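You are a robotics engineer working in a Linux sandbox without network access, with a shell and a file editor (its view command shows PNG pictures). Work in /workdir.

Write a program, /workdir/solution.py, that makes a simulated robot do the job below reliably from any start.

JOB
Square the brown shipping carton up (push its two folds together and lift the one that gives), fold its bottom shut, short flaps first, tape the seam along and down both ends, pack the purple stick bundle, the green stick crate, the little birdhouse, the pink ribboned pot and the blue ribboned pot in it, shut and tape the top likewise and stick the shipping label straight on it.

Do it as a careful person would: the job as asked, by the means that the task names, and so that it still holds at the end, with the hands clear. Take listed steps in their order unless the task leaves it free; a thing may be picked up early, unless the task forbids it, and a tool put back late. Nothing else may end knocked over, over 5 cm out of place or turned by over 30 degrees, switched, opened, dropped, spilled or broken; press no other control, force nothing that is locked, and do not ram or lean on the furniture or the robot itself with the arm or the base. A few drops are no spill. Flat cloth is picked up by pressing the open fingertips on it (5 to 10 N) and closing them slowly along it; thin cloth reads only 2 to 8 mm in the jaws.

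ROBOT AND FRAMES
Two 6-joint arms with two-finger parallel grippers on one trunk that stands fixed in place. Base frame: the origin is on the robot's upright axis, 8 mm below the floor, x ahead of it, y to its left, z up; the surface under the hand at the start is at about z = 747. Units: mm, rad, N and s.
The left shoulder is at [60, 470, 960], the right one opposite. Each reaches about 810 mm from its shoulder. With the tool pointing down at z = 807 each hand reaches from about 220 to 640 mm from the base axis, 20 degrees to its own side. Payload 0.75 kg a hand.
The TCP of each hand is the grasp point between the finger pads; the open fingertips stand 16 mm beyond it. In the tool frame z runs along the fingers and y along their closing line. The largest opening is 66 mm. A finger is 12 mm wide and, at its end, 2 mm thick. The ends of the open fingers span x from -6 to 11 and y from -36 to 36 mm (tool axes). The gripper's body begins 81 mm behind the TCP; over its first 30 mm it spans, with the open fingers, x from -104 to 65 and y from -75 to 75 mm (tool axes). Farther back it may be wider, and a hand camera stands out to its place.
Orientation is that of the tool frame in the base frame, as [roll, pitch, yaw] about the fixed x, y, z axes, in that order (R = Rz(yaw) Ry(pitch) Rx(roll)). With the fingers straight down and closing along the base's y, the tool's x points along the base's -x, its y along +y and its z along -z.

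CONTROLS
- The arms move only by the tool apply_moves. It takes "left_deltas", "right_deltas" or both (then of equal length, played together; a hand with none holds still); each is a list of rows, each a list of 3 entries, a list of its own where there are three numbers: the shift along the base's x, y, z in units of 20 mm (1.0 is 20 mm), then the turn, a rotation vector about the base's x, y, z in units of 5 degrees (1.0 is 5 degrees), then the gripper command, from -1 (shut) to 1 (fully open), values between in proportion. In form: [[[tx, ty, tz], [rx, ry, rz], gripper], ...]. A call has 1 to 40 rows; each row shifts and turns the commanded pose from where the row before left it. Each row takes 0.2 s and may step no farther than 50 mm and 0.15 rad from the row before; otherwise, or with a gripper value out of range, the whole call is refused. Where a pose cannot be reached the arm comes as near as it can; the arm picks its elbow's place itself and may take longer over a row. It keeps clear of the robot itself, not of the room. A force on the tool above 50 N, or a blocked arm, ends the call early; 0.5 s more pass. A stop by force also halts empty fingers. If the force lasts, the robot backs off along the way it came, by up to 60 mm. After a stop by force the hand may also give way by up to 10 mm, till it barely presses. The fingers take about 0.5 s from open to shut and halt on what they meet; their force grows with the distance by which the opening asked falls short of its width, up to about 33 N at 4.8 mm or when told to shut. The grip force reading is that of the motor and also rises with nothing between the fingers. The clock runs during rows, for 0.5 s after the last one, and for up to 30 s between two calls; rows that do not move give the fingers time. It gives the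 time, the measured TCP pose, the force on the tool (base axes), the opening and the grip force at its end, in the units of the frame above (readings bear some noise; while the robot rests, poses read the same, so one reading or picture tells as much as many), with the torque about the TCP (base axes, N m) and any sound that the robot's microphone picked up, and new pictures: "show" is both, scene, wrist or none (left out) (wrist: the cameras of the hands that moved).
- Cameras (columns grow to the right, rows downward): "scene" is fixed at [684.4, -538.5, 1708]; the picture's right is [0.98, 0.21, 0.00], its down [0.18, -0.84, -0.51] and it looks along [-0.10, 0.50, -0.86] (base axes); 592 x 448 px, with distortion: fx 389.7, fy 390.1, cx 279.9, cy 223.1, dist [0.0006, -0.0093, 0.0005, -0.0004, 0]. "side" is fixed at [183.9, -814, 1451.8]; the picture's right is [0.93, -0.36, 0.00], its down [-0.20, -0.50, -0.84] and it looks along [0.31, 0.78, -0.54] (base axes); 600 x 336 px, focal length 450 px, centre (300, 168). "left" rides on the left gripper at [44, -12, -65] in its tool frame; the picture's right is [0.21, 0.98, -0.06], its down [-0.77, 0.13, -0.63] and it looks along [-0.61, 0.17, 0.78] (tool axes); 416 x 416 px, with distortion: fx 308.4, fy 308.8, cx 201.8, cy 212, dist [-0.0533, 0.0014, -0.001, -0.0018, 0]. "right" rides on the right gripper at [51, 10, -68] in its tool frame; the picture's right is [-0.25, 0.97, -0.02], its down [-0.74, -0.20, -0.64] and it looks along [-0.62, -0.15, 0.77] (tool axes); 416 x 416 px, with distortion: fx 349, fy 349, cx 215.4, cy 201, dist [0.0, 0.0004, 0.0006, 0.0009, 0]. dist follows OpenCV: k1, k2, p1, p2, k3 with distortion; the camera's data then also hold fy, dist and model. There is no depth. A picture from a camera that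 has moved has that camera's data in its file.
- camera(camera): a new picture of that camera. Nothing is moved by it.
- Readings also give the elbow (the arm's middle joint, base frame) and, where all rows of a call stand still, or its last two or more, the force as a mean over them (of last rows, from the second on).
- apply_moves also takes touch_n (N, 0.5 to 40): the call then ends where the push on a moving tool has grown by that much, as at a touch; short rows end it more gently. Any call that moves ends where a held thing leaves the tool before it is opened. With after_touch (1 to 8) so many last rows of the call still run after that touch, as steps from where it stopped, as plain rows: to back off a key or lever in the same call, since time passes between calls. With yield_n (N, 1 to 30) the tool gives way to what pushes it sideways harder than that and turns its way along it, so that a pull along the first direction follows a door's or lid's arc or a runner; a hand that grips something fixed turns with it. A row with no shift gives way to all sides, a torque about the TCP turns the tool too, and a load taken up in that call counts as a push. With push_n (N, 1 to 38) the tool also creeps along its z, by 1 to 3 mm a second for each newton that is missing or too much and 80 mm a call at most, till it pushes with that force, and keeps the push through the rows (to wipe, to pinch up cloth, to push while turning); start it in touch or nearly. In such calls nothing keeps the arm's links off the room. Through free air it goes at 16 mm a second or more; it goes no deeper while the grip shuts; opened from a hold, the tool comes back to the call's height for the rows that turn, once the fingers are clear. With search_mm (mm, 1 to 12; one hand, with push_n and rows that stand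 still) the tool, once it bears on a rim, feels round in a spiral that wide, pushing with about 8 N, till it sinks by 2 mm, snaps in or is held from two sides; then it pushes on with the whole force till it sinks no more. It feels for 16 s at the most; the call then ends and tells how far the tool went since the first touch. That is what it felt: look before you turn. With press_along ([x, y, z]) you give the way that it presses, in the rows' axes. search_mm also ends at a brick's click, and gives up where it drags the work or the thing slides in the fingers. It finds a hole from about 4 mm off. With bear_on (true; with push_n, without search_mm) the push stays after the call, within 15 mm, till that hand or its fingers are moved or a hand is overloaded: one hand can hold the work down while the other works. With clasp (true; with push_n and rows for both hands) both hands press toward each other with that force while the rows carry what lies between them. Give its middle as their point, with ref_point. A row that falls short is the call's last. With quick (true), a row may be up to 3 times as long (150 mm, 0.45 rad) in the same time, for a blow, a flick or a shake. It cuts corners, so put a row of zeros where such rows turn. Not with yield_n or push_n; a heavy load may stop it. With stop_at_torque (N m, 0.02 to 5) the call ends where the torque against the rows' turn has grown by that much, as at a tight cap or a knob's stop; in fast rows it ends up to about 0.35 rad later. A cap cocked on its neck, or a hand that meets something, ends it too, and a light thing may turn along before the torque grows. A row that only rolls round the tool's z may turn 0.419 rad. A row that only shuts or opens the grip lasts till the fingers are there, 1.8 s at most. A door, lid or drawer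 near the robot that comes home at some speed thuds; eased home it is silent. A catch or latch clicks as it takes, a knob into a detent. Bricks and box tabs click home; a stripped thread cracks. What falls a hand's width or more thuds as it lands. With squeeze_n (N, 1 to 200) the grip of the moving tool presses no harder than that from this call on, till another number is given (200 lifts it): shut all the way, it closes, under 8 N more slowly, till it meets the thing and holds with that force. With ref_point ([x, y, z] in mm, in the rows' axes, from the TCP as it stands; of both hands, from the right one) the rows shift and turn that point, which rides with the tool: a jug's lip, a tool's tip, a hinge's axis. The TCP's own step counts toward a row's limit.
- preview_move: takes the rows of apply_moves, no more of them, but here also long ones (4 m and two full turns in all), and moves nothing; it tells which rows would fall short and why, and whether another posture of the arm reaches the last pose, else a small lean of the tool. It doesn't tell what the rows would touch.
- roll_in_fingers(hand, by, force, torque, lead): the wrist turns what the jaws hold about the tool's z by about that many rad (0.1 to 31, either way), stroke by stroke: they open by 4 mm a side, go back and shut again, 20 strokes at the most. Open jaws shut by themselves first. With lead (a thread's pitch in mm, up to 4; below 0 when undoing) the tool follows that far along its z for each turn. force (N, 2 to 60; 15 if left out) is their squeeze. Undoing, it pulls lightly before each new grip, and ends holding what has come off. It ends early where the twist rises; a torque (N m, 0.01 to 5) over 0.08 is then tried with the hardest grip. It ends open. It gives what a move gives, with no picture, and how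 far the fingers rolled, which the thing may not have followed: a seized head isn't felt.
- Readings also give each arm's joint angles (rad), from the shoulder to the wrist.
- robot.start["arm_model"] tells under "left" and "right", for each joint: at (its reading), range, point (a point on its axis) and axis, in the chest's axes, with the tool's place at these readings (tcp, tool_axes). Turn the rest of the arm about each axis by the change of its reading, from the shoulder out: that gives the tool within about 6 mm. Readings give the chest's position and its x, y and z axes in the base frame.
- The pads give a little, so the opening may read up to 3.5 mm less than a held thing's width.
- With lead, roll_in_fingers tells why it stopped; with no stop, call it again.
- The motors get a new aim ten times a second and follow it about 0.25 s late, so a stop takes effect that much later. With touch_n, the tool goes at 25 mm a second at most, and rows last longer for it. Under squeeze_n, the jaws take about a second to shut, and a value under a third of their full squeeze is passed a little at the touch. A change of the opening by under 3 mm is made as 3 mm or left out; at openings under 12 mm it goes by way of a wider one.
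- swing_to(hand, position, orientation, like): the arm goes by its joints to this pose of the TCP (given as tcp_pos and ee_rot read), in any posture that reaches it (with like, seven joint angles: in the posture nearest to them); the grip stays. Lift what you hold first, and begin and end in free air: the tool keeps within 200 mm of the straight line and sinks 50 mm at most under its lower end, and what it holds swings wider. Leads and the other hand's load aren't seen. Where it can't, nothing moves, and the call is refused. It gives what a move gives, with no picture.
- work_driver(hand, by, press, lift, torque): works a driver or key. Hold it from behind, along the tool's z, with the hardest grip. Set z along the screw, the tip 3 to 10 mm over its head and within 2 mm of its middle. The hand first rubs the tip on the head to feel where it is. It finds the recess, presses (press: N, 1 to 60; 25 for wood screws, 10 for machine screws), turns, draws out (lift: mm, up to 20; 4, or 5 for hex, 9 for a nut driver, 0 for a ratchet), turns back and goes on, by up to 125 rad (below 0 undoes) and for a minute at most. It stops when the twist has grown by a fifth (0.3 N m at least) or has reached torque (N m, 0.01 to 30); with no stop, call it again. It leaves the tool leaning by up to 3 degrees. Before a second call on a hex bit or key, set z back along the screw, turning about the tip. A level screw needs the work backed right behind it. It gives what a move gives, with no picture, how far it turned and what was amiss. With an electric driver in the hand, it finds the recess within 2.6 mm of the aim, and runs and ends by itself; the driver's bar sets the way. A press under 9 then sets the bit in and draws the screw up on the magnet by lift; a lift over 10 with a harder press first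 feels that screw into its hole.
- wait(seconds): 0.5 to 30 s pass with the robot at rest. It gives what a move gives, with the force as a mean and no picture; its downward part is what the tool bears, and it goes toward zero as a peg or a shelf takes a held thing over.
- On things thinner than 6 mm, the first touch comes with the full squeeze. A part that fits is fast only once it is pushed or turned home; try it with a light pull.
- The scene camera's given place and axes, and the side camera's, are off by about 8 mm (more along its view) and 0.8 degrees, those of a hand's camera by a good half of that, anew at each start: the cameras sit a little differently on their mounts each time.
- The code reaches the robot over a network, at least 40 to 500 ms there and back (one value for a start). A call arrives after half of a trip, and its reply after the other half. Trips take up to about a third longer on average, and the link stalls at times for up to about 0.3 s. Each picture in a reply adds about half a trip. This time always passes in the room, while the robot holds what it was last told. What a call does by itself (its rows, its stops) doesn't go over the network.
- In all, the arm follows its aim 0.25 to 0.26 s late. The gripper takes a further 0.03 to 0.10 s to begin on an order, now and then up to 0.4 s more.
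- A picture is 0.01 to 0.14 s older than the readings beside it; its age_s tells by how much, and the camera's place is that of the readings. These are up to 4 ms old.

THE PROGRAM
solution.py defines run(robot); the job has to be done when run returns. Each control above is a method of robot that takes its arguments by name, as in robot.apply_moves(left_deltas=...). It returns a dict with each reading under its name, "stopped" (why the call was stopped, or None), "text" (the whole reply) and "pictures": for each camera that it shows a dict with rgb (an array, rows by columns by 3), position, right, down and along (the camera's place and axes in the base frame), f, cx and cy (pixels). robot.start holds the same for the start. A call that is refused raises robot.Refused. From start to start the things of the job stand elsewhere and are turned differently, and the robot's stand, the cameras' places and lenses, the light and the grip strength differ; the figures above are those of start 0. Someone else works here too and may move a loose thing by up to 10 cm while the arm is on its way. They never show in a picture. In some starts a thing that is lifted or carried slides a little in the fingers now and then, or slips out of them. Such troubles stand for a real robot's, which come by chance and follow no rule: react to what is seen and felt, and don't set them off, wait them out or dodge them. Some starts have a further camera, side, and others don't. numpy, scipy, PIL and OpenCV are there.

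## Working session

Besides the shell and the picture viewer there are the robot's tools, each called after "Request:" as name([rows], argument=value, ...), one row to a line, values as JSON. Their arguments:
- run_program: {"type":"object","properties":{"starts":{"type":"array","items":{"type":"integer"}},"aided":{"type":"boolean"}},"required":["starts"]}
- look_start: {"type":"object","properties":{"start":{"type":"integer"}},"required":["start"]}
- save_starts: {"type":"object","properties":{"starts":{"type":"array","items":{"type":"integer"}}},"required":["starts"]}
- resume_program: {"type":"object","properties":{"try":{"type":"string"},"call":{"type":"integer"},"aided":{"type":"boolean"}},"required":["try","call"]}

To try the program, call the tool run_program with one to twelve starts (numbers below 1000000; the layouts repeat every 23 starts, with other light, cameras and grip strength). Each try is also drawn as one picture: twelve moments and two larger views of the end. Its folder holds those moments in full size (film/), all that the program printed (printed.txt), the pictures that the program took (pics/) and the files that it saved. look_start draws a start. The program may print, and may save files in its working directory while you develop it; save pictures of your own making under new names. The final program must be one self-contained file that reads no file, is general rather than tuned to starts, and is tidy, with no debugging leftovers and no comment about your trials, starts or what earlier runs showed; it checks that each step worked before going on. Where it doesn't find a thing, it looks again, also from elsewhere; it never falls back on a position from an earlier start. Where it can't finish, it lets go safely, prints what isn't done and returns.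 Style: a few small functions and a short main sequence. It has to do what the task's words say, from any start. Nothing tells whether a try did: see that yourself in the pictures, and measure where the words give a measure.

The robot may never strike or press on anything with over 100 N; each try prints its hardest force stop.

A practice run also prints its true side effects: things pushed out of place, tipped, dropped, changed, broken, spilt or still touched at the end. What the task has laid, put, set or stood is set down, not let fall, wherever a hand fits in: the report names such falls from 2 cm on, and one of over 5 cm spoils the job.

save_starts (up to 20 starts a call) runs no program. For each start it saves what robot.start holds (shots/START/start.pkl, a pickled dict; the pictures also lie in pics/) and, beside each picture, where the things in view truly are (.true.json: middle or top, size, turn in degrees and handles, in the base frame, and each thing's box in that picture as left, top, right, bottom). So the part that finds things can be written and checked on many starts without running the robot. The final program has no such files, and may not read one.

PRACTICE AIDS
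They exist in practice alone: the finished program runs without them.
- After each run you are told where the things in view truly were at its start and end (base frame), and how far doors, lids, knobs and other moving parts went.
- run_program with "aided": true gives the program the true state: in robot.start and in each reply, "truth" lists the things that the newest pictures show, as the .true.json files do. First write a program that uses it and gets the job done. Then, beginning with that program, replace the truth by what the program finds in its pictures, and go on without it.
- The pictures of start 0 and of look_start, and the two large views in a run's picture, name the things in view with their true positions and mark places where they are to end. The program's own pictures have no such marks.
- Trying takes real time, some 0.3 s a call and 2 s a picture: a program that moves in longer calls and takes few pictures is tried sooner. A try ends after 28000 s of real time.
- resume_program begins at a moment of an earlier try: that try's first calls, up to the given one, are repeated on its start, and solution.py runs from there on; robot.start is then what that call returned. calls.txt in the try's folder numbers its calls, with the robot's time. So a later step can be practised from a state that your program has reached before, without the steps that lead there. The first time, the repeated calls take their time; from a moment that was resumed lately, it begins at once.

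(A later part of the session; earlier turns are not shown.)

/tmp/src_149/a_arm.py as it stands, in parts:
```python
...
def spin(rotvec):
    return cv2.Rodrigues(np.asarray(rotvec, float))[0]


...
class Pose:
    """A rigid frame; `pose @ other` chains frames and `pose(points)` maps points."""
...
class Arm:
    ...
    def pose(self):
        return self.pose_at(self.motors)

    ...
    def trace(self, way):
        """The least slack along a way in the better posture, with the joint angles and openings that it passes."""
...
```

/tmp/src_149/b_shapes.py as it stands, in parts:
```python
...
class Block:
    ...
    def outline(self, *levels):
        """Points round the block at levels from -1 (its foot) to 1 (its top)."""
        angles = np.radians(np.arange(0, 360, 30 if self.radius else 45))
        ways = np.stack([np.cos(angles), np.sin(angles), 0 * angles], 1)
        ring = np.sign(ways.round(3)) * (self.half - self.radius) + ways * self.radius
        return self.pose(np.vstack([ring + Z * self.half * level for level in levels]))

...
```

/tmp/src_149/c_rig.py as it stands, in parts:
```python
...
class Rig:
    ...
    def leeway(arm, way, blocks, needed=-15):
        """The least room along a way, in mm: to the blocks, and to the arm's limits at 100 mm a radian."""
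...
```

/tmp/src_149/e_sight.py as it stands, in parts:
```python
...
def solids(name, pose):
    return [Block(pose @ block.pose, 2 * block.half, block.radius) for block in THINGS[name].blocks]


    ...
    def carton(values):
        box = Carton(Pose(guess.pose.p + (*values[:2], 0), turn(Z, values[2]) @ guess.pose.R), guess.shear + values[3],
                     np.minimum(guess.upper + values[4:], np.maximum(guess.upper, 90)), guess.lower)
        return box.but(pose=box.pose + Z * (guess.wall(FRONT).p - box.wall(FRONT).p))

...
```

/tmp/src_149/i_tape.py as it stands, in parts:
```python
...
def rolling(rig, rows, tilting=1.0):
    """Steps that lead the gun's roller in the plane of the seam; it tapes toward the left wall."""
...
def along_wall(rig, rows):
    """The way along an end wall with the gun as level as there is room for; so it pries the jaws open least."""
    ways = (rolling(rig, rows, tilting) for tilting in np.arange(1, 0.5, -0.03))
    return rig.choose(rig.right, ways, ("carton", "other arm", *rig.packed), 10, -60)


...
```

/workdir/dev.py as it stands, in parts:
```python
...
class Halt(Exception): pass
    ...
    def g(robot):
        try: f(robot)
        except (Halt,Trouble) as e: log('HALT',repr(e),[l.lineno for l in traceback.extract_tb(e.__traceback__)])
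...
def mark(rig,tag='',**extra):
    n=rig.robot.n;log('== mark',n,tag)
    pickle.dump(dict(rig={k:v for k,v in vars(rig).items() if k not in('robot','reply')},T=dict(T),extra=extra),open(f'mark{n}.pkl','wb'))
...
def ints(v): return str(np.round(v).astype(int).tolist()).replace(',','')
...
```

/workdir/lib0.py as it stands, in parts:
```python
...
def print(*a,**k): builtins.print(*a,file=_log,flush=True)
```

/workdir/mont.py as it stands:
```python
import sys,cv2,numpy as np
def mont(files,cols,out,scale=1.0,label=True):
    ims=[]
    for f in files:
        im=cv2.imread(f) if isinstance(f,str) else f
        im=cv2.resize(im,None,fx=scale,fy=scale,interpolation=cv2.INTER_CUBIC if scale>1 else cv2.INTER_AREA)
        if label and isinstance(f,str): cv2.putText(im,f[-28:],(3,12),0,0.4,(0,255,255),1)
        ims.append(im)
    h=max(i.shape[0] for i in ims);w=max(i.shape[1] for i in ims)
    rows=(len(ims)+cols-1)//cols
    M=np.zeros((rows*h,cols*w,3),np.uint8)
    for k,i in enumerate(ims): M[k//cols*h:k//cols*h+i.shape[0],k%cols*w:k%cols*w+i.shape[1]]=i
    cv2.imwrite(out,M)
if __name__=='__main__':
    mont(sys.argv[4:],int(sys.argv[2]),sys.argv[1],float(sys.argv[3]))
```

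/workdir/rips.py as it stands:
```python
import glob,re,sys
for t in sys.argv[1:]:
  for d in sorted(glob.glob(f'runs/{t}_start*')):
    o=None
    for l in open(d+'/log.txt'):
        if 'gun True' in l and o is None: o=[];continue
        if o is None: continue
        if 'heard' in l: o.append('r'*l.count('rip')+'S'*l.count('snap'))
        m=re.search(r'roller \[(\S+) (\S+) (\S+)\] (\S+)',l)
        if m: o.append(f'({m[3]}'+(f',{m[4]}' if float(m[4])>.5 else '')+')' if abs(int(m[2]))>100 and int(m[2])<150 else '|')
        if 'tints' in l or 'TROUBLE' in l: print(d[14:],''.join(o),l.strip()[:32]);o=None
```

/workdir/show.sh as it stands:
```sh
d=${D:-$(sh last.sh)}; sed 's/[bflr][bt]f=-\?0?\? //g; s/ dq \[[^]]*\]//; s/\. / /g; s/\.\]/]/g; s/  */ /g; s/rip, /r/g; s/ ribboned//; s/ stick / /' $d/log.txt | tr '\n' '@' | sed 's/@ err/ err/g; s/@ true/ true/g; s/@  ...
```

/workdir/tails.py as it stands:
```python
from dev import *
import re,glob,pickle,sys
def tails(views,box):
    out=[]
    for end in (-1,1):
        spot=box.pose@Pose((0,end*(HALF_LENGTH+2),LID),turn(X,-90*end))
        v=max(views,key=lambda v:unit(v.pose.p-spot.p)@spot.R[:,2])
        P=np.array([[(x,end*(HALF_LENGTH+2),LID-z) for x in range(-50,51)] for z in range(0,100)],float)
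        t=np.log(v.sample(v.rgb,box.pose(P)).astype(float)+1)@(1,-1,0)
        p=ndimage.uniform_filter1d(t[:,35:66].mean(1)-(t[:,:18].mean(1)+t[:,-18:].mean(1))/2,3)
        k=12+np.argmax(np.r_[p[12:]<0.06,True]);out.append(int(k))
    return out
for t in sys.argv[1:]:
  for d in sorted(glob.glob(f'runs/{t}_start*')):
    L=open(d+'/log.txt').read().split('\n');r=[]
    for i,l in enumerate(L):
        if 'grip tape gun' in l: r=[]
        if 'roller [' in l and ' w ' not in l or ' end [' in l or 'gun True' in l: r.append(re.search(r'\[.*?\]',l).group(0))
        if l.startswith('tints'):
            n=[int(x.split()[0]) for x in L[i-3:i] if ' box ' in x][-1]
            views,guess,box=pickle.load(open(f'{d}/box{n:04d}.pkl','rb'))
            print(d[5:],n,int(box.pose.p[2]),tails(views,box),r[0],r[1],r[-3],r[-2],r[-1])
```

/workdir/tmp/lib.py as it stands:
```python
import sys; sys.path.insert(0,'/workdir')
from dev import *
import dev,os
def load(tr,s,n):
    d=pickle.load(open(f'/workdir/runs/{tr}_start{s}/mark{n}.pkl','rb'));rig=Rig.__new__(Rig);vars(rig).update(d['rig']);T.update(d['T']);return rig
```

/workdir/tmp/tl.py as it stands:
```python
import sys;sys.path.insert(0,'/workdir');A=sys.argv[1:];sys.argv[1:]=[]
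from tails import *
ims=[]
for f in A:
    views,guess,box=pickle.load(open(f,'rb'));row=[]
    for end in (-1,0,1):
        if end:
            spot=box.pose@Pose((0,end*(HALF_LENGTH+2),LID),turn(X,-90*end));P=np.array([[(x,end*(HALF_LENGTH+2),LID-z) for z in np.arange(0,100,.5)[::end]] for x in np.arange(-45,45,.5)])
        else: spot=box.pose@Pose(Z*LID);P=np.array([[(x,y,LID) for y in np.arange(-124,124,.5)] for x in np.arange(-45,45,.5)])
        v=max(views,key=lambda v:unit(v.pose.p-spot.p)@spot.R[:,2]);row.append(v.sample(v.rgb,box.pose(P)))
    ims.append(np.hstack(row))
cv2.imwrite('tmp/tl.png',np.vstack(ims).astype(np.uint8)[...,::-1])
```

View /workdir/tmp/a.png

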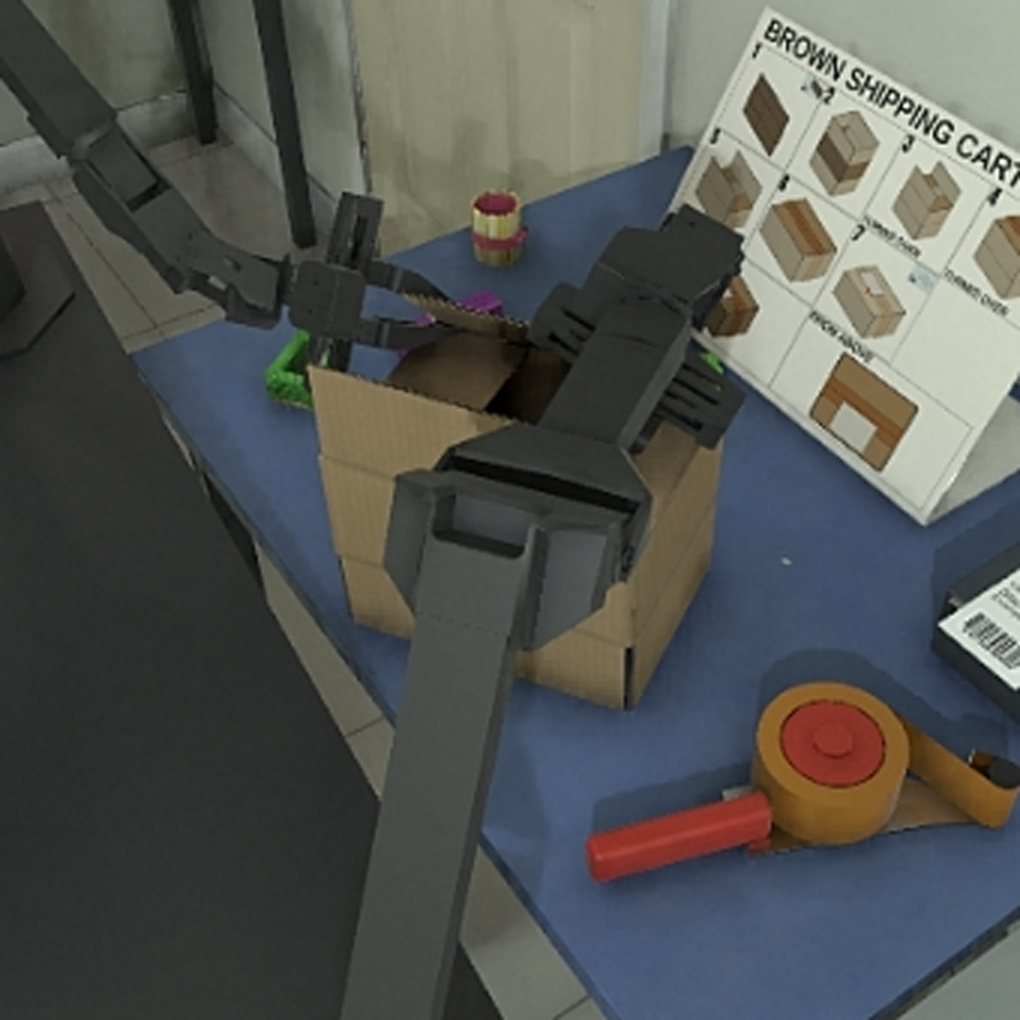

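```bash
cd /workdir && sed -n 61,92p runs/149_start95/log.txt | cut -c1-160; echo; sed -n '170,267p' runs/149_start100/log.txt | grep -v "heard: rip" | cut -c1-160
```

```text
433 box [414 53 887] moved [38 84] -3 shear 0 [17 59 -2 84] 0.96 4
     true bbf=16 lbf=81 rbf=82 lsr=7 ftf=3 bw=90 walls off [2 0 -1] [1 0 -1] [1 0 -1] [0 0 -1]
440 near 0.91
459 box [421 54 887] moved [7 1] 1 shear 0 [-43 60 -42 90] 0.95 4
     true bbf=-41 lbf=55 fbf=-41 rbf=73 lsr=7 ftf=2 bw=94 walls off [2 1 -1] [3 -4 -1] [-2 3 -1] [-1 -1 -1]
469 near 0.91
488 box [416 54 887] moved [-4 0] 0 shear 0 [-12 62 -16 90] 0.95 4
     true bbf=-11 lbf=55 fbf=-13 rbf=72 lsr=7 bw=96 walls off [2 0 -1] [4 -6 -1] [-3 6 -1] [-1 -2 -1]
498 near 0.97
   pinch 0.0 0.0
TROUBLE the fingers missed a short flap ['seal8', 'fold_shut127', 'tuck_in114', 'expect23']
== mark 500 trouble
529 box [373 72 887] moved [-43 18] -19 shear 0 [-23 44 -22 90] 0.95 4
     true bbf=-21 lbf=42 fbf=-23 rbf=73 lsr=7 bw=95 walls off [-1 1 -1] [0 -5 -1] [-3 7 -1] [-2 1 -1]
538 near 0.87
565 box [377 73 887] moved [4 0] -3 shear 0 [-10 44 -15 86] 0.96 4
     true bbf=-10 lbf=42 fbf=-12 rbf=73 lsr=7 bw=92 walls off [1 0 -1] [2 -2 -1] [1 3 -1] [1 1 -1]
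572 near 0.97
   pinch 5.9 0.0
TROUBLE the fingers missed a short flap ['seal8', 'fold_shut127', 'tuck_in114', 'expect23']
== mark 574 trouble
603 box [388 117 887] moved [11 44] 11 shear 0 [-12 44 -26 89] 0.95 4
     true bbf=-12 lbf=42 fbf=-22 rbf=74 lsr=7 bw=95 walls off [2 3 -1] [2 -3 -1] [-2 9 -1] [0 2 -1]
613 near 0.90
637 box [390 115 887] moved [2 -2] -3 shear 0 [-11 43 -14 90] 0.96 4
     true bbf=-10 lbf=42 fbf=-12 rbf=73 lsr=7 bw=92 walls off [1 0 -1] [1 -2 -1] [0 1 -1] [-1 -1 -1]
   unsettled 643 right [2 0 -9] [2 -4 14 -3 -12] [0 0 -9 1 9] [-1 12 -19 1 15] [-1 13 -10 -3 4]
647 near 0.97
   pinch 4.9 0.0
TROUBLE the fingers missed a short flap ['seal8', 'fold_shut127', 'tuck_in114', 'expect23']
== mark 649 trouble
HALT Trouble('the fingers missed a short flap') [16, 6, 121, 56, 8, 127, 114, 23]

1023 box [380 -47 796] moved [2 1] -0 shear 0 [-6 56 -8 95] 0.96 2
     true bbf=90 lbf=90 fbf=90 rbf=90 lsr=7 btf=-7 ltf=50 ftf=-7 rtf=94 bw=92 walls off [4 -1 0] [0 3 0] [2 2 0]
1062 box [394 -47 796] moved [14 0] 8 shear 0 [90 90 90 90] 0.98 2
     true bbf=90 lbf=90 fbf=90 rbf=90 lsr=7 btf=90 ltf=90 ftf=90 rtf=90 bw=91 walls off [1 -1 0] [0 0 0] [1 -1 0]
1069 saw tape gun [487 -390 772] -18 0.91 err [2 0]
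   lag [ 1.2 -1.6 -3.5]
1078 grip tape gun right 21.8
   true roller [22 -183 28]
   sag -16 0.80
      gun True centre [3 1 -4] dip -6 swing 0
   roller [1 -125 -27] 2.0
   roller [2 -125 21] 2.0
  ~ 1095 heard: snap, rip
   roller [2 -124 20] 2.0
   roller [-2 -35 15] 0.8
   roller [-3 32 13] 0.8
   roller [1 156 4] 0.2
   roller [2 125 -14] 2.8
   roller [2 124 -23] 2.6
  ~ 1120 heard: snap
      gun True centre [7 2 -5] dip -5 swing -3
back [-9 0] 0
1136 saw tape gun [475 -362 772] -7 0.88 err [3 1]
1155 box [395 -46 796] moved [1 1] -0 shear 0 [90 90 90 90] 0.96 4
     true bbf=90 lbf=90 fbf=90 rbf=90 lsr=7 btf=90 ltf=90 ftf=90 rtf=90 bw=91 walls off [2 0 0] [1 1 0] [2 1 0] [2 1 0]
tints [19 19 20 15 8 0 15]
TROUBLE the tape does not cover the seam and both ends ['seal9', 'tape_seam125', 'expect23']
== mark 1156 trouble
1189 box [394 -46 796] moved [-1 0] 0 shear 0 [90 90 89 90] 0.98 4
     true bbf=90 lbf=90 fbf=90 rbf=90 lsr=7 btf=90 ltf=90 ftf=90 rtf=90 bw=91 walls off [1 0 0] [0 1 0] [1 1 0] [1 1 0]
1201 saw tape gun [475 -362 772] -7 0.92 err [3 1]
   lag [ 0.4 -1.4 -1.4]
   unsettled 1207 right [-2 0 -3] [-1 2 -1 2 -3] [-1 -3 -2 -3 2] [-2 -1 7 0 -6] [1 2 4 0 -4]
1208 grip tape gun right 21.8
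   true roller [19 -181 30]
   sag -16 0.76
      gun True centre [3 -1 -3] dip -6 swing -0
   roller [2 -125 -24] 2.0
   roller [2 -126 19] 2.0
   roller [3 -126 22] 2.0
  ~ 1227 heard: snap, rip
   roller [3 -126 22] 2.1
   roller [-3 -35 15] 0.8
   roller [-4 30 13] 0.8
   roller [1 157 7] 0.0
   roller [2 126 -11] 2.8
   roller [2 126 10] 3.6
   roller [2 118 -22] 3.7
  ~ 1251 heard: snap
      gun True centre [8 2 -5] dip -6 swing -3
back [-9 0] 0
1271 saw tape gun [475 -362 772] -8 0.89 err [2 0]
1285 box [395 -46 796] moved [1 0] -0 shear 0 [90 90 88 90] 0.96 4
     true bbf=90 lbf=90 fbf=90 rbf=90 lsr=7 btf=90 ltf=90 ftf=90 rtf=90 bw=91 walls off [2 -1 0] [0 1 0] [1 -1 0] [2 1 0]
tints [19 20 20 16 8 0 15]
TROUBLE the tape does not cover the seam and both ends ['seal9', 'tape_seam125', 'expect23']
== mark 1286 trouble
1320 box [394 -46 796] moved [-1 0] 0 shear 0 [90 90 88 90] 0.97 4
     true bbf=90 lbf=90 fbf=90 rbf=90 lsr=7 btf=90 ltf=90 ftf=90 rtf=90 bw=91 walls off [1 0 0] [0 1 0] [1 0 0] [1 1 0]
1328 saw tape gun [474 -361 772] -8 0.90 err [2 0]
   lag [ 1.1 -0.9 -0.4]
1332 grip tape gun right 21.8
   true roller [19 -187 31]
   sag -16 0.81
      gun True centre [-1 0 -4] dip -5 swing 0
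   roller [2 -124 -29] 1.9
   roller [3 -124 24] 1.9
   roller [4 -115 25] 0.0
   roller [4 -99 14] 0.0
TROUBLE no tape comes off the roll ['run_tape108', 'lay_tape84']
== mark 1352 trouble
  ~ 1353 heard: snap
!! STOP call 1360 stopped in row 13 (right hand): the held thing left the tool; the commanded pose is now the measured one
lost at [-1 -3 26]
1367 box [394 -47 796] moved [0 -1] 0 shear 0 [90 90 89 90] 0.99 2
     true bbf=90 lbf=90 fbf=90 rbf=90 lsr=7 btf=90 ltf=90 ftf=90 rtf=90 bw=91 walls off [2 -2 0] [0 0 0] [1 -1 0]
1372 saw tape gun [492 -378 772] -1 0.00 err [66 50]
1376 saw+ tape gun [429 -404 772] 106 0.53 err [2 25]
1379 saw+ tape gun [429 -404 772] 108 0.50 err [3 25]
1382 saw+ tape gun [429 -403 772] 109 0.48 err [3 26]
TROUBLE the tape gun is not to be seen ['run_tape104', 'take_gun37', 'pick_up105', 'approach42', '<genexpr>42', 'see197']
== mark 1383 trouble
HALT Halt() [16, 6, 121, 56, 9, 120, 58, 137]
```

```bash
cd /workdir && python3 tails.py 149; python3 rips.py 149 | cut -c1-250; python3 tmp/tl.py runs/149_start100/box0548.pkl runs/149_start100/box1155.pkl runs/149_start100/box1285.pkl runs/149_start108/box1070.pkl runs/149_start108/box1195.pkl; grep tints runs/149_start108/log.txt
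```

```text
149_start100 548 879 [63, 66] [19 -183 29] [3 0 -5] [4 127 -10] [4 130 -21] [2 4 -6]
149_start100 1155 795 [21, 46] [22 -183 28] [3 1 -4] [2 125 -14] [2 124 -23] [7 2 -5]
149_start100 1285 795 [20, 100] [19 -181 30] [3 -1 -3] [2 126 10] [2 118 -22] [8 2 -5]
149_start103 423 871 [57, 61] [-3 -181 32] [2 -3 7] [1 138 -14] [1 138 -46] [1 -2 2]
149_start103 963 787 [100, 100] [-2 -180 31] [1 -3 5] [0 135 -11] [2 131 -43] [2 -4 1]
149_start108 465 877 [64, 67] [8 -185 35] [-3 -1 -4] [3 137 -12] [3 135 -44] [-3 4 -5]
149_start108 1070 793 [45, 26] [6 -186 34] [-3 -2 -4] [5 135 -3] [11 133 -2] [-4 4 -4]
149_start108 1195 793 [100, 100] [6 -180 28] [3 -2 -5] [1 145 -11] [3 137 -42] [3 3 -6]
149_start82 520 883 [63, 62] [-2 -183 30] [2 -1 5] [4 135 -15] [3 135 -45] [0 -1 1]
149_start82 1131 799 [100, 100] [3 -179 27] [6 -1 3] [3 139 -10] [2 133 -44] [6 -3 -2]
149_start93 432 885 [59, 60] [4 -185 29] [1 0 0] [1 132 -11] [1 131 -46] [2 -1 5]
149_start93 1004 801 [100, 100] [6 -184 32] [0 -1 -2] [3 134 -12] [3 126 -44] [4 -2 4]
149_start97 482 867 [63, 63] [11 -181 37] [-1 -4 -7] [1 135 -11] [1 136 -43] [1 -4 -3]
149_start97 1120 784 [100, 100] [11 -183 32] [1 -2 -7] [0 136 -8] [1 129 -39] [6 -4 -4]
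149_start98 581 871 [61, 60] [5 -183 31] [1 0 -3] [2 132 -12] [3 131 -31] [1 0 -4]
149_start98 1266 787 [100, 41] [4 -182 30] [1 1 0] [2 128 -9] [2 124 -34] [3 -2 -1]
149_start99 425 870 [65, 66] [8 -184 33] [-2 -4 -5] [2 133 -7] [3 131 -36] [0 -4 -1]
149_start99 958 787 [100, 100] [11 -186 34] [-4 -4 -7] [3 131 -10] [2 125 -37] [1 -4 -2]
100 r(-26,2.0)(19,2.0)r(22,2.3)rrrrr|rr|rrr|r(-10,2.3)r(-21,2.3)S tints [21 21 18 19 19 20 12]
100 rrS(-27,2.0)(21,2.0)rS(20,2.0)rrrr|rr|rrr|r(-14,2.8)(-23,2.6)S tints [19 19 20 15 8 0 15]
100 r(-24,2.0)(19,2.0)(22,2.0)rS(22,2.1)rrr|rr|rrr|(-11,2.8)r(10,3.6)(-22,3.7)S tints [19 20 20 16 8 0 15]
100 rrS(-29,1.9)(24,1.9)(25)| TROUBLE no tape comes off the ro
101 r(-33,1.2)r(9,1.4)rrrrr|rr|rrrr|r TROUBLE stopped in row 2 (right 
101 r(-37,0.9)r(5,1.2)rrrrr|rr|rrrr|r(-26,0.6) TROUBLE stopped in row 1 (right 
102 r(-34,1.2)r(7,1.3)rrrrr|rr|rrrr|r TROUBLE stopped in row 2 (right 
102 r(-38,1.2)r(8,1.3)rrrrr|rr|rrrr|r TROUBLE stopped in row 2 (right 
103 r(-41)r(-6)rrrr|rr|rrrr|r(-14)r(-46)S tints [19 22 19 26 25 24 11]
103 r(-39)r(-2)rrrrr|rr|rrrr|r(-11)r(-43)S tints [20 21 20 14 13 13 16]
107 r(-42)r(-5)rrrr|rr|rrrrr|r(-13)r(-45)S TROUBLE the tape gun finds no ro
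107 r(-40)r(-6)rrrr|rr|rrrrr|r(-12)r(-45)S TROUBLE the tape gun finds no ro
107 r(-45)r(-6)rrrr|rr|rrrrr|r(-12)r(-47)S TROUBLE the tape gun finds no ro
107 r(-44)r(-7)rrrr|rr|rrrrr|r(-11)r(-46)S TROUBLE the tape gun finds no ro
108 r(-42)r(-4)rrrr|rr|rrrrr|r(-12)r(-44)rS tints [19 19 19 18 18 18 15]
108 r(-39)r(-6)rrrr|rr|rrrrr|r(-3)(-2)rS tints [18 19 16 17 14 14 17]
108 r(-38)r(-5)rrrr|rr|rrrrr|r(-11)r(-42,0.8)S tints [17 19 18 16 14 14 17]
82 r(-42)r(-8)rrrr|rr|rrrrr|r(-24)r(-44)S TROUBLE the tape gun finds no ro
82 r(-43)r(-7)rrrr|rr|rrrrr|r(-15)r(-45)S tints [20 20 18 20 20 20 18]
82 r(-39)r(-8)rrrrr|rr|rrrr|r(-10)rrS(-44)S tints [18 18 20 16 15 15 23]
93 r(-41)r(-1)rrrr|rr|rrrr|r(-11)r(-46)S tints [21 20 22 21 20 20 19]
93 r(-38)r(-2,0.6)rrrr|rr|rrrr|r(-12)rrS(-44,0.9)S tints [19 20 20 12 10 10 21]
97 r(-41)r(-6)rrrr|rr|rrrr|r(-11)r(-43)S tints [18 19 17 19 18 18 17]
97 r(-34,0.7)r(4,0.7)rrr|rr|rrrr|r(-8)rrS(-39,0.8)S tints [19 18 19 16 14 13 20]
98 r(-34,1.1)r(7,1.1)rrrr|rr|rrr|r(-12,1.1)r(-31,1.1)S tints [17 18 17 20 19 19 16]
98 rrSrS(-28,1.5)r(17,1.5)rrrr|rr|rrrr|r(-9,1.1)(-34,1.1)S tints [17 17 17 13 13 12 19]
99 r(-37,0.7)r(4,0.7)rrrrr|rr|rrrr|r(-7,0.7)r(-36,0.7)S tints [18 19 17 17 17 16 15]
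99 r(-33,1.1)r(15,1.1)rrrrr|rr|rrrr|r(-10,0.7)r(-37,1.4)S tints [18 18 18 15 12 12 18]
tints [19 19 19 18 18 18 15]
tints [18 19 16 17 14 14 17]
tints [17 19 18 16 14 14 17]
```

View /workdir/tmp/tl.png

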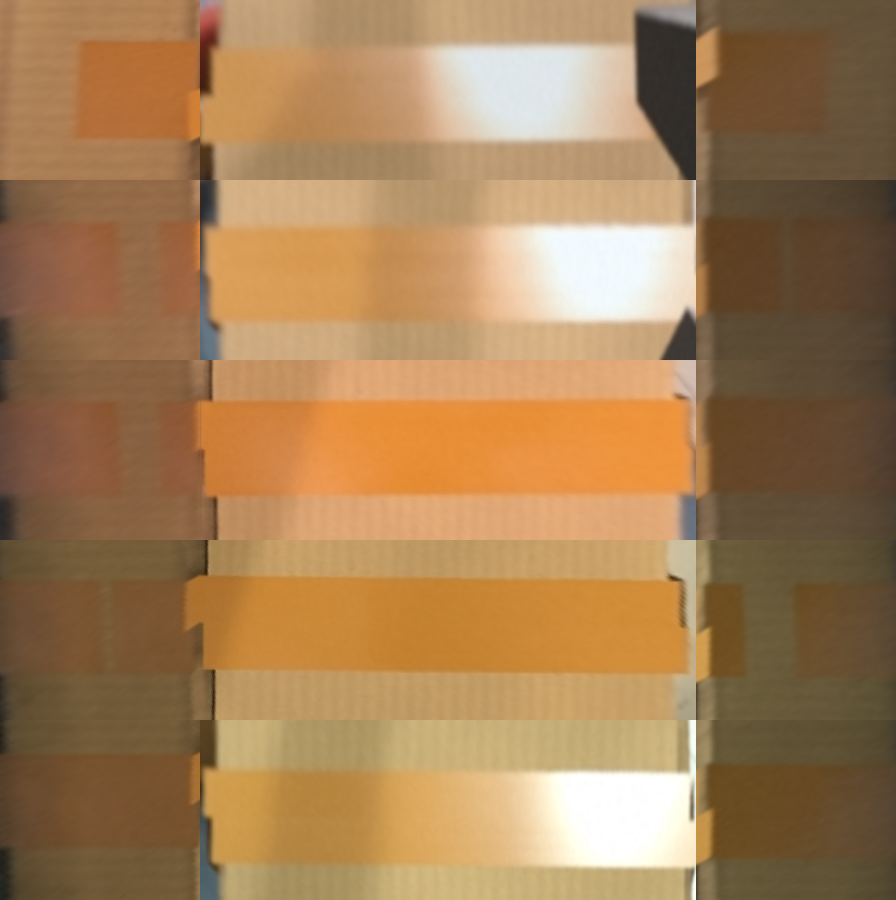

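```bash
cd /workdir && cat > tmp/q7.py <<'E'
from lib import *
for s,n,sag in ((100,1156,-16),(100,1156,0),(108,1071,-4),(98,1266,-4)):
    fs=sorted(int(re.search(r'mark(\d+)',f)[1]) for f in glob.glob(f'/workdir/runs/149_start{s}/mark*.pkl'));n=min(fs,key=lambda k:abs(k-n))
    rig=load(149,s,n);r=rig.right
    r.held='tape gun';r.hold=GUN_GRIP@Pose(R=spin(-Y * sag / GUN_GRIP.inv(ROLLER)[0]));r.cargo=np.vstack([b.outline(-1,1) for b in solids('tape gun',GUN_GRIP.inv)]);r.grip=0;r.width=22;rig.room.pop('tape gun')
    for rows in (UP_FIRST_END,DOWN_LAST_END):
        w=along_wall(rig, rows);G=[rig.carton.pose.inv@s.to@r.hold.inv for s in w]
        print(s,n,ints(rig.carton.pose.p),round(rig.carton.pose.yaw),[round(np.degrees(np.arctan2(-g.R[1,0],-g.R[2,0]))) for g in G],'slack %.2f'%r.trace(w)[0],{k:round(float(rig.leeway(r,w,b))) for k,b in rig.room.items() if rig.leeway(r,w,b)<20})
    for t in (-42,-50,-58,-66):
        w=rolling(rig,[(a,h,t) for a,h,*_ in UP_FIRST_END]);print('    ',t,'slack %.2f'%r.trace(w)[0],np.degrees(r.trace(w)[1][3][0]),{k:round(float(rig.leeway(r,w,b))) for k,b in rig.room.items() if rig.leeway(r,w,b)<20})
E
cd tmp; python3 q7.py; cd ..; sed -n '178,200p' runs/149_start100/log.txt; cat tw.sh
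```

```text
100 1156 [395 -46 796] 51 [-42, -42, -42, -42, -42, -42] slack 0.29 {'carton': -4}
100 1156 [395 -46 796] 51 [73, 73, 59] slack 0.29 {'stand': 12, 'carton': -8, 'green stick crate': 11}
     -42 slack 0.29 [  7.   43.8  91.  -60.  -59.   80.6] {'carton': -4}
     -50 slack 0.29 [  5.7  48.3  87.2 -60.9 -60.8  88.5] {'board': 17, 'label': 7, 'carton': -3}
     -58 slack 0.25 [  4.7  52.8  83.4 -61.4 -62.5  96. ] {'table': 12, 'board': 9, 'label': 0, 'carton': -3}
     -66 slack 0.17 [  4.   57.3  79.9 -61.4 -64.2 103.2] {'table': -4, 'stand': 17, 'board': 6, 'label': -25, 'carton': -3, 'purple stick bundle': 17, 'green stick crate': 17, 'little birdhouse': 17, 'pink ribboned pot': 17, 'blue ribboned pot': 17}
100 1156 [395 -46 796] 51 [-42, -42, -42, -42, -42, -42] slack 0.29 {'carton': -2}
100 1156 [395 -46 796] 51 [70, 70, 57] slack 0.29 {'stand': 16, 'carton': -6, 'green stick crate': 12}
     -42 slack 0.29 [  8.1  44.5  93.3 -51.4 -61.2  74.1] {'carton': -2}
     -50 slack 0.29 [  6.9  48.6  89.9 -52.3 -62.2  82.1] {'board': 12, 'label': 7, 'carton': -1}
     -58 slack 0.25 [  6.   52.6  86.6 -52.8 -63.2  89.8] {'table': 14, 'board': 4, 'label': -4, 'carton': -1}
     -66 slack 0.18 [  5.4  56.7  83.5 -53.  -64.1  97.2] {'table': -2, 'stand': 18, 'board': 2, 'label': -19, 'carton': -1, 'purple stick bundle': 18, 'green stick crate': 18, 'little birdhouse': 18, 'pink ribboned pot': 18, 'blue ribboned pot': 18}
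108 1071 [391 -51 794] 50 [-42, -42, -42, -42, -42, -42] slack 0.29 {'carton': -3, 'pink ribboned pot': 17}
108 1071 [391 -51 794] 50 [70, 70, 57] slack 0.29 {'stand': 15, 'carton': -6, 'little birdhouse': 2}
     -42 slack 0.29 [  7.   42.4  96.9 -50.8 -60.8  67.9] {'carton': -3, 'pink ribboned pot': 17}
     -50 slack 0.29 [  5.7  46.6  93.5 -51.8 -62.1  75.8] {'carton': -1, 'pink ribboned pot': 18}
     -58 slack 0.28 [  4.8  50.8  90.2 -52.3 -63.4  83.4] {'table': 14, 'carton': -1, 'pink ribboned pot': 18}
     -66 slack 0.21 [  4.1  55.   87.1 -52.5 -64.5  90.7] {'table': -3, 'label': 10, 'carton': -1, 'pink ribboned pot': 18}
98 1266 [390 -49 788] 47 [-42, -42, -42, -42, -42, -42] slack 0.29 {'carton': -3, 'little birdhouse': 6}
98 1266 [390 -49 788] 47 [67, 67, 55] slack 0.29 {'stand': 15, 'carton': -6, 'pink ribboned pot': 16}
     -42 slack 0.29 [  7.1  40.9 102.6 -47.1 -61.7  67.2] {'carton': -3, 'little birdhouse': 6}
     -50 slack 0.29 [  5.6  45.1  99.4 -48.2 -63.2  75.1] {'carton': -1, 'little birdhouse': 7}
     -58 slack 0.29 [  4.6  49.3  96.3 -48.9 -64.6  82.6] {'table': 14, 'label': 5, 'carton': -1, 'little birdhouse': 7}
     -66 slack 0.24 [  3.9  53.5  93.4 -49.2 -65.9  89.8] {'table': -3, 'board': 18, 'label': 4, 'carton': -1, 'little birdhouse': 7}
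   sag -16 0.80
      gun True centre [3 1 -4] dip -6 swing 0
  ~ 1092 heard: rip, snap, rip
   roller [1 -125 -27] 2.0
   roller [2 -125 21] 2.0
  ~ 1095 heard: snap, rip
   roller [2 -124 20] 2.0
  ~ 1099 heard: rip
  ~ 1101 heard: rip, rip, rip
   roller [-2 -35 15] 0.8
  ~ 1102 heard: rip, rip
   roller [-3 32 13] 0.8
  ~ 1111 heard: rip, rip
  ~ 1112 heard: rip
   roller [1 156 4] 0.2
  ~ 1116 heard: rip
   roller [2 125 -14] 2.8
   roller [2 124 -23] 2.6
  ~ 1120 heard: snap
      gun True centre [7 2 -5] dip -5 swing -3
back [-9 0] 0
1136 saw tape gun [475 -362 772] -7 0.88 err [3 1]
1155 box [395 -46 796] moved [1 1] -0 shear 0 [90 90 90 90] 0.96 4
grep -E ' w [0-9]|heard|tints|STOP|TROUBLE|grip tape' runs/$1_start*/log.txt | sed -E 's/ +~ [0-9]+ heard://; s/ +w [0-9]+ roller//; s/ gun \[[^]]*\]//' | sed -E ':a;/^ (rip|snap)[^[]*$/{N;s/\n//;ba}' | cut -c1-170
```

```bash
cd /workdir && grep -n "983 box" -A32 runs/149_start108/log.txt | cut -c1-220; grep -h "  ~" runs/14[19]_start*/log.txt | grep -v heard | sed 's/~ [0-9]*//; s/[0-9]\+/N/g' | sort | uniq -c | sort -rn | head
```

```text
151:983 box [389 -52 794] moved [4 -1] 1 shear 0 [90 90 90 90] 0.98 2
152-     true bbf=90 lbf=90 fbf=90 rbf=90 lsr=7 btf=90 ltf=90 ftf=90 rtf=90 bw=92 walls off [2 -5 0] [-3 0 0] [0 -1 0]
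153-987 saw tape gun [439 -422 771] 24 0.92 err [1 0]
154-   lag [ 0.6 -0.8 -1.4]
155-992 grip tape gun right 21.6
156-   true roller [6 -186 34]
157-   sag -3 0.80
158-      gun True centre [-3 -2 -4] dip 0 swing -0
159-  ~ 1009 heard: rip
160-   roller [3 -135 -39] 0.0
161-  ~ 1011 heard: rip
162-   roller [0 -133 -6] 0.0
163-  ~ 1012 heard: rip
164-  ~ 1017 heard: rip, rip, rip
165-   roller [-3 -42 12] 0.0
166-  ~ 1018 heard: rip, rip
167-   roller [-3 22 10] 0.0
168-  ~ 1026 heard: rip, rip, rip
169-  ~ 1027 heard: rip, rip
170-   roller [0 155 8] 0.0
171-  ~ 1031 heard: rip
172-   roller [5 135 -3] 0.0
173-   roller [11 133 -2] 0.0
174-  ~ 1033 heard: rip
175-      gun True centre [-4 4 -4] dip 0 swing 0
176-  ~ 1037 heard: snap
177-back [0 -17] 10
178-1052 saw tape gun [424 -374 771] 23 0.94 err [1 0]
179-1070 box [391 -51 794] moved [2 1] 2 shear 0 [90 90 90 90] 0.95 4
180-     true bbf=90 lbf=90 fbf=90 rbf=90 lsr=7 btf=90 ltf=90 ftf=90 rtf=90 bw=92 walls off [1 -1 0] [-2 1 0] [-1 0 0] [0 0 0]
181-tints [18 19 16 17 14 14 17]
182-TROUBLE the tape does not cover the seam and both ends ['seal9', 'tape_seam125', 'expect23']
183-== mark 1071 trouble
      3    left hand out of reach, approached as far as the arm can: row N (row N: the arm would meet the robot's body; short by N.N mm and N.N rad)
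```

```bash
cd /workdir && cat > solution.py <<'E'
def run(robot):
    print(robot.start['text'])
    for c in ('scene','side','right','left'):
        try: robot.camera(camera=c)
        except Exception as e: print(e)
    print(robot.wait(seconds=1)['text'])
E
```

```text
(no output)
```

Request:
resume_program(try="149_start108", call=1032)

```text
start 108: the program ran to its end; ended at 2018 s after 5 calls; force stops 0; side effects: pc carton front top is still touched; pc gun is still touched; picture: runs/152_start108/film.png
truly, at the start (base frame, mm): brown shipping carton middle [384.0, 20.0, 739.0], turned -96.0 degrees; purple stick bundle middle [402.0, 236.0, 749.0], turned 18.0 degrees; brown shipping carton inside top [339.0, 25.0, 826.0], turned -96.0 degrees; green stick crate middle [511.0, 323.0, 753.0], turned 30.0 degrees; little birdhouse middle [654.0, 341.0, 768.0], turned 2.0 degrees; pink ribboned pot middle [608.0, 270.0, 768.0], turned 102.0 degrees; blue ribboned pot middle [604.0, 122.0, 768.0], turned -81.0 degrees; shipping label middle [721.0, -366.0, 812.0], turned -83.0 degrees; brown shipping carton back bottom flap middle [272.0, -138.0, 749.0], turned to 0.0 degrees (shut 90.0, open 0.0); brown shipping carton back wall middle [365.0, -149.0, 749.0], turned to 178.0 degrees (shut 90.0, open 0.0); brown shipping carton front bottom flap middle [290.0, 30.0, 739.0], turned to 0.0 degrees (shut 90.0, open 0.0); brown shipping carton right bottom flap middle [272.0, -174.0, 742.0], turned to -0.0 degrees (shut 90.0, open 0.0); brown shipping carton left bottom flap middle [298.0, 65.0, 746.0], turned to 0.0 degrees (shut 90.0, open 0.0); brown shipping carton right wall middle [361.0, -184.0, 742.0], turned to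 2.0 degrees (shut 90.0, open 0.0); brown shipping carton left wall middle [388.0, 55.0, 746.0], turned to 2.0 degrees (shut 90.0, open 0.0); brown shipping carton back top flap middle [458.0, -159.0, 749.0], turned to 0.0 degrees (shut 90.0, open 0.0)
truly, at the end (base frame, mm): brown shipping carton middle [444.0, 17.0, 789.0], turned -40.0 degrees; shipping label middle [721.0, -366.0, 812.0], turned -83.0 degrees; brown shipping carton front top flap middle [416.0, -16.0, 840.0], turned to 90.3 degrees (shut 90.0, open 0.0); red tape gun middle [220.0, 105.0, 959.0], turned -40.0 degrees; brown shipping carton left top flap middle [330.0, 1.0, 836.0], turned to 90.0 degrees (shut 90.0, open 0.0); brown shipping carton back top flap middle [363.0, -85.0, 840.0], turned to 90.2 degrees (shut 90.0, open 0.0); brown shipping carton left wall middle [296.0, 28.0, 789.0], turned to 88.4 degrees (shut 90.0, open 0.0); brown shipping carton right top flap middle [449.0, -102.0, 836.0], turned to 90.0 degrees (shut 90.0, open 0.0); brown shipping carton back wall middle [335.0, -118.0, 789.0], turned to 91.6 degrees (shut 90.0, open 0.0); brown shipping carton right wall middle [482.0, -129.0, 789.0], turned to 88.4 degrees (shut 90.0, open 0.0); carton leaflet middle [791.0, 21.0, 870.0], turned -95.0 degrees
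truly, parts that move: brown shipping carton back bottom flap turns from 90 (shut) to 0 (open) degrees: 0 at the start, -4.7 to 90.3 on the way, 90 at the end; brown shipping carton back wall turns from 90 (shut) to 0 (open) degrees: 178 at the start, 91.5 to 178 on the way, 91.6 at the end; brown shipping carton front bottom flap turns from 90 (shut) to 0 (open) degrees: 0 at the start, -1.4 to 90.3 on the way, 90 at the end; brown shipping carton right bottom flap turns from 90 (shut) to 0 (open) degrees: -0 at the start, -0 to 95.1 on the way, 89.7 at the end; brown shipping carton left bottom flap turns from 90 (shut) to 0 (open) degrees: 0 at the start, 0 to 98.1 on the way, 89.7 at the end; brown shipping carton right wall turns from 90 (shut) to 0 (open) degrees: 2 at the start, 2 to 88.5 on the way, 88.4 at the end; brown shipping carton left wall turns from 90 (shut) to 0 (open) degrees: 2 at the start, 2 to 88.5 on the way, 88.4 at the end; brown shipping carton back top flap turns from 90 (shut) to 0 (open) degrees: 0 at the start, -81.6 to 90.3 on the way, 90.2 at the end
clock: 2016.4
left_tcp_pos: [392.0, 29.8, 850.9]
left_ee_rot: [-3.126, 0.641, 0.833]
left_contact_force: [22.7, -15.2, 22.1]
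left_wrist_torque: [-0.25, 0.38, -0.01]
left_grip_width: 66.0
left_grip_force: 0.1
left_joint angles: [0.707, 0.845, 0.0, 1.079, 0.661, 1.323, -1.812]
left_elbow: [261.1, 299.0, 1114.9]
right_tcp_pos: [192.4, 115.0, 953.8]
right_ee_rot: [-1.526, 0.426, -0.735]
right_contact_force: [-11.3, 15.8, 2.5]
right_wrist_torque: [-0.39, -0.14, -0.48]
right_grip_width: 21.6
right_grip_force: 33.0
right_joint angles: [1.58, 0.658, 0.0, 1.714, 0.901, -1.077, -1.723]
right_elbow: [58.1, -239.2, 1160.9]
left joints allow a turn about the tool's z of: [1.222, -4.712]
right joints allow a turn about the tool's z of: [4.712, -1.222]
chest position: [-0.4, 0.0, 960.0]
chest axes: [[1.0, 0.0, 0.0003], [0.0, 1.0, 0.0], [-0.0003, 0.0, 1.0]]
clock: 2018.4
left_tcp_pos: [392.0, 29.8, 850.9]
left_ee_rot: [-3.126, 0.641, 0.833]
left_contact_force: [21.4, -15.8, 22.5]
left_mean force: [22.04, -15.94, 22.42]
left_wrist_torque: [-0.25, 0.27, -0.03]
left_grip_width: 66.0
left_grip_force: 0.1
left_joint angles: [0.707, 0.845, 0.0, 1.079, 0.661, 1.323, -1.812]
left_elbow: [261.1, 299.0, 1114.9]
right_tcp_pos: [192.7, 114.6, 954.5]
right_ee_rot: [-1.525, 0.431, -0.733]
right_contact_force: [-9.9, 16.9, 2.6]
right_mean force: [-10.47, 16.83, 2.73]
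right_wrist_torque: [-0.28, -0.24, -0.41]
right_grip_width: 21.6
right_grip_force: 33.0
right_joint angles: [1.58, 0.654, 0.0, 1.716, 0.899, -1.077, -1.716]
right_elbow: [58.0, -239.7, 1161.9]
chest position: [-0.4, 0.0, 960.0]
chest axes: [[1.0, 0.0, 0.0004], [0.0, 1.0, 0.0], [-0.0004, 0.0, 1.0]]
```

```bash
cd /workdir && sed -n 1024,1040p runs/149_start108/calls.txt | tr '\n' ';'; echo; grep -n "1098 box" -A30 runs/149_start108/log.txt | cut -c1-100 | tail -14;  sed -n 1148,1162p runs/149_start108/calls.txt | tr '\n' ';'; ls runs/152_start108/pics; python3 mont.py tmp/a.png 2 1.2 runs/152_start108/pics/00[1-9]*.png
```

```text
1024 1999.2 s apply_moves;1025 1999.9 s apply_moves;1026 2003.5 s apply_moves;1027 2007.8 s apply_moves;1028 2009.5 s apply_moves;1029 2011.3 s apply_moves;1030 2013.9 s apply_moves;1031 2015.0 s apply_moves;1032 2016.4 s apply_moves;1033 2017.8 s apply_moves;1034 2021.6 s apply_moves;1035 2024.2 s apply_moves;1036 2024.2 s camera;1037 2027.9 s apply_moves;1038 2030.0 s apply_moves;1039 2038.0 s apply_moves;1040 2038.8 s apply_moves;
201-  ~ 1149 heard: rip, rip, rip
202-  ~ 1150 heard: rip, rip
203-   roller [0 155 7] 0.0
204-  ~ 1154 heard: rip
205-   roller [1 145 -11] 0.0
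206-  ~ 1155 heard: rip
207-   roller [3 137 -42] 0.8
208-  ~ 1158 heard: snap
209-      gun True centre [3 3 -6] dip -1 swing -5
210-back [0 -17] 10
211-1179 saw tape gun [434 -371 771] 22 0.94 err [4 1]
212-1195 box [388 -46 794] moved [-2 4] 1 shear 0 [90 90 90 90] 0.95 4
213-     true bbf=90 lbf=90 fbf=90 rbf=90 lsr=7 btf=90 ltf=90 ftf=90 rtf=90 bw=92 walls off [1 -1 0]
214-tints [17 19 18 16 14 14 17]
1148 2250.2 s apply_moves;1149 2253.8 s apply_moves;1150 2258.0 s apply_moves;1151 2259.8 s apply_moves;1152 2261.6 s apply_moves;1153 2264.0 s apply_moves;1154 2265.0 s apply_moves;1155 2266.4 s apply_moves;1156 2267.8 s apply_moves;1157 2271.6 s apply_moves;1158 2274.2 s apply_moves;1159 2274.2 s camera;1160 2277.9 s apply_moves;1161 2280.1 s apply_moves;1162 2287.7 s apply_moves;1097_scene.json
1097_scene.png
1098_side.json
1098_side.png
1099_right.json
1099_right.png
1100_left.json
1100_left.png[ WARN:0@0.014] global loadsave.cpp:275 findDecoder imread_('runs/152_start108/pics/00[1-9]*.png'): can't open/read file: check file path/integrity
Traceback (most recent call last):
  File "/workdir/mont.py", line 15, in <module>
    mont(sys.argv[4:],int(sys.argv[2]),sys.argv[1],float(sys.argv[3]))
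    ~~~~^^^^^^^^^^^^^^^^^^^^^^^^^^^^^^^^^^^^^^^^^^^^^^^^^^^^^^^^^^^^^^
  File "/workdir/mont.py", line 6, in mont
    im=cv2.resize(im,None,fx=scale,fy=scale,interpolation=cv2.INTER_CUBIC if scale>1 else cv2.INTER_AREA)
cv2.error: OpenCV(4.12.0) /io/opencv/modules/imgproc/src/resize.cpp:4208: error: (-215:Assertion failed) !ssize.empty() in function 'resize'
```

View /workdir/tmp/a.png

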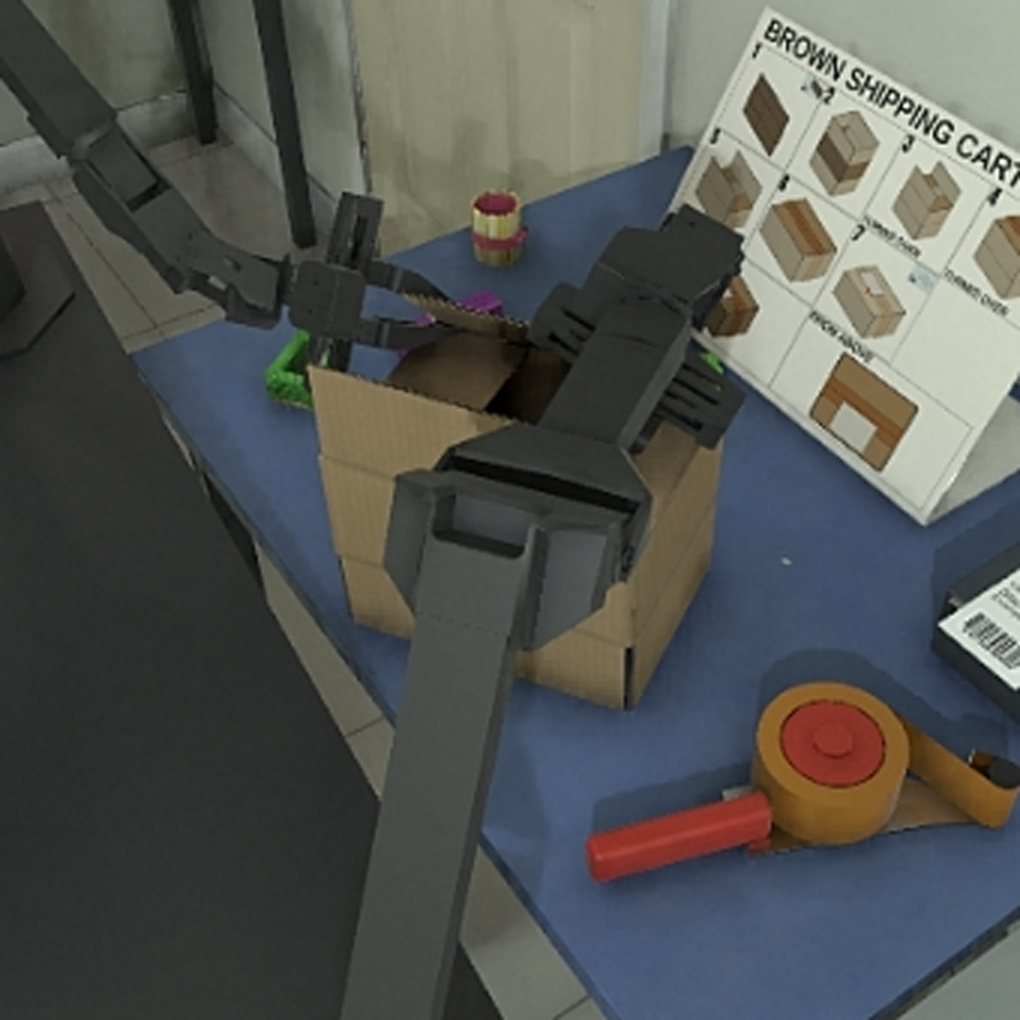

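```bash
cd /workdir && python3 mont.py tmp/a.png 2 1.2 runs/152_start108/pics/1*.png
```

```text
(no output)
```

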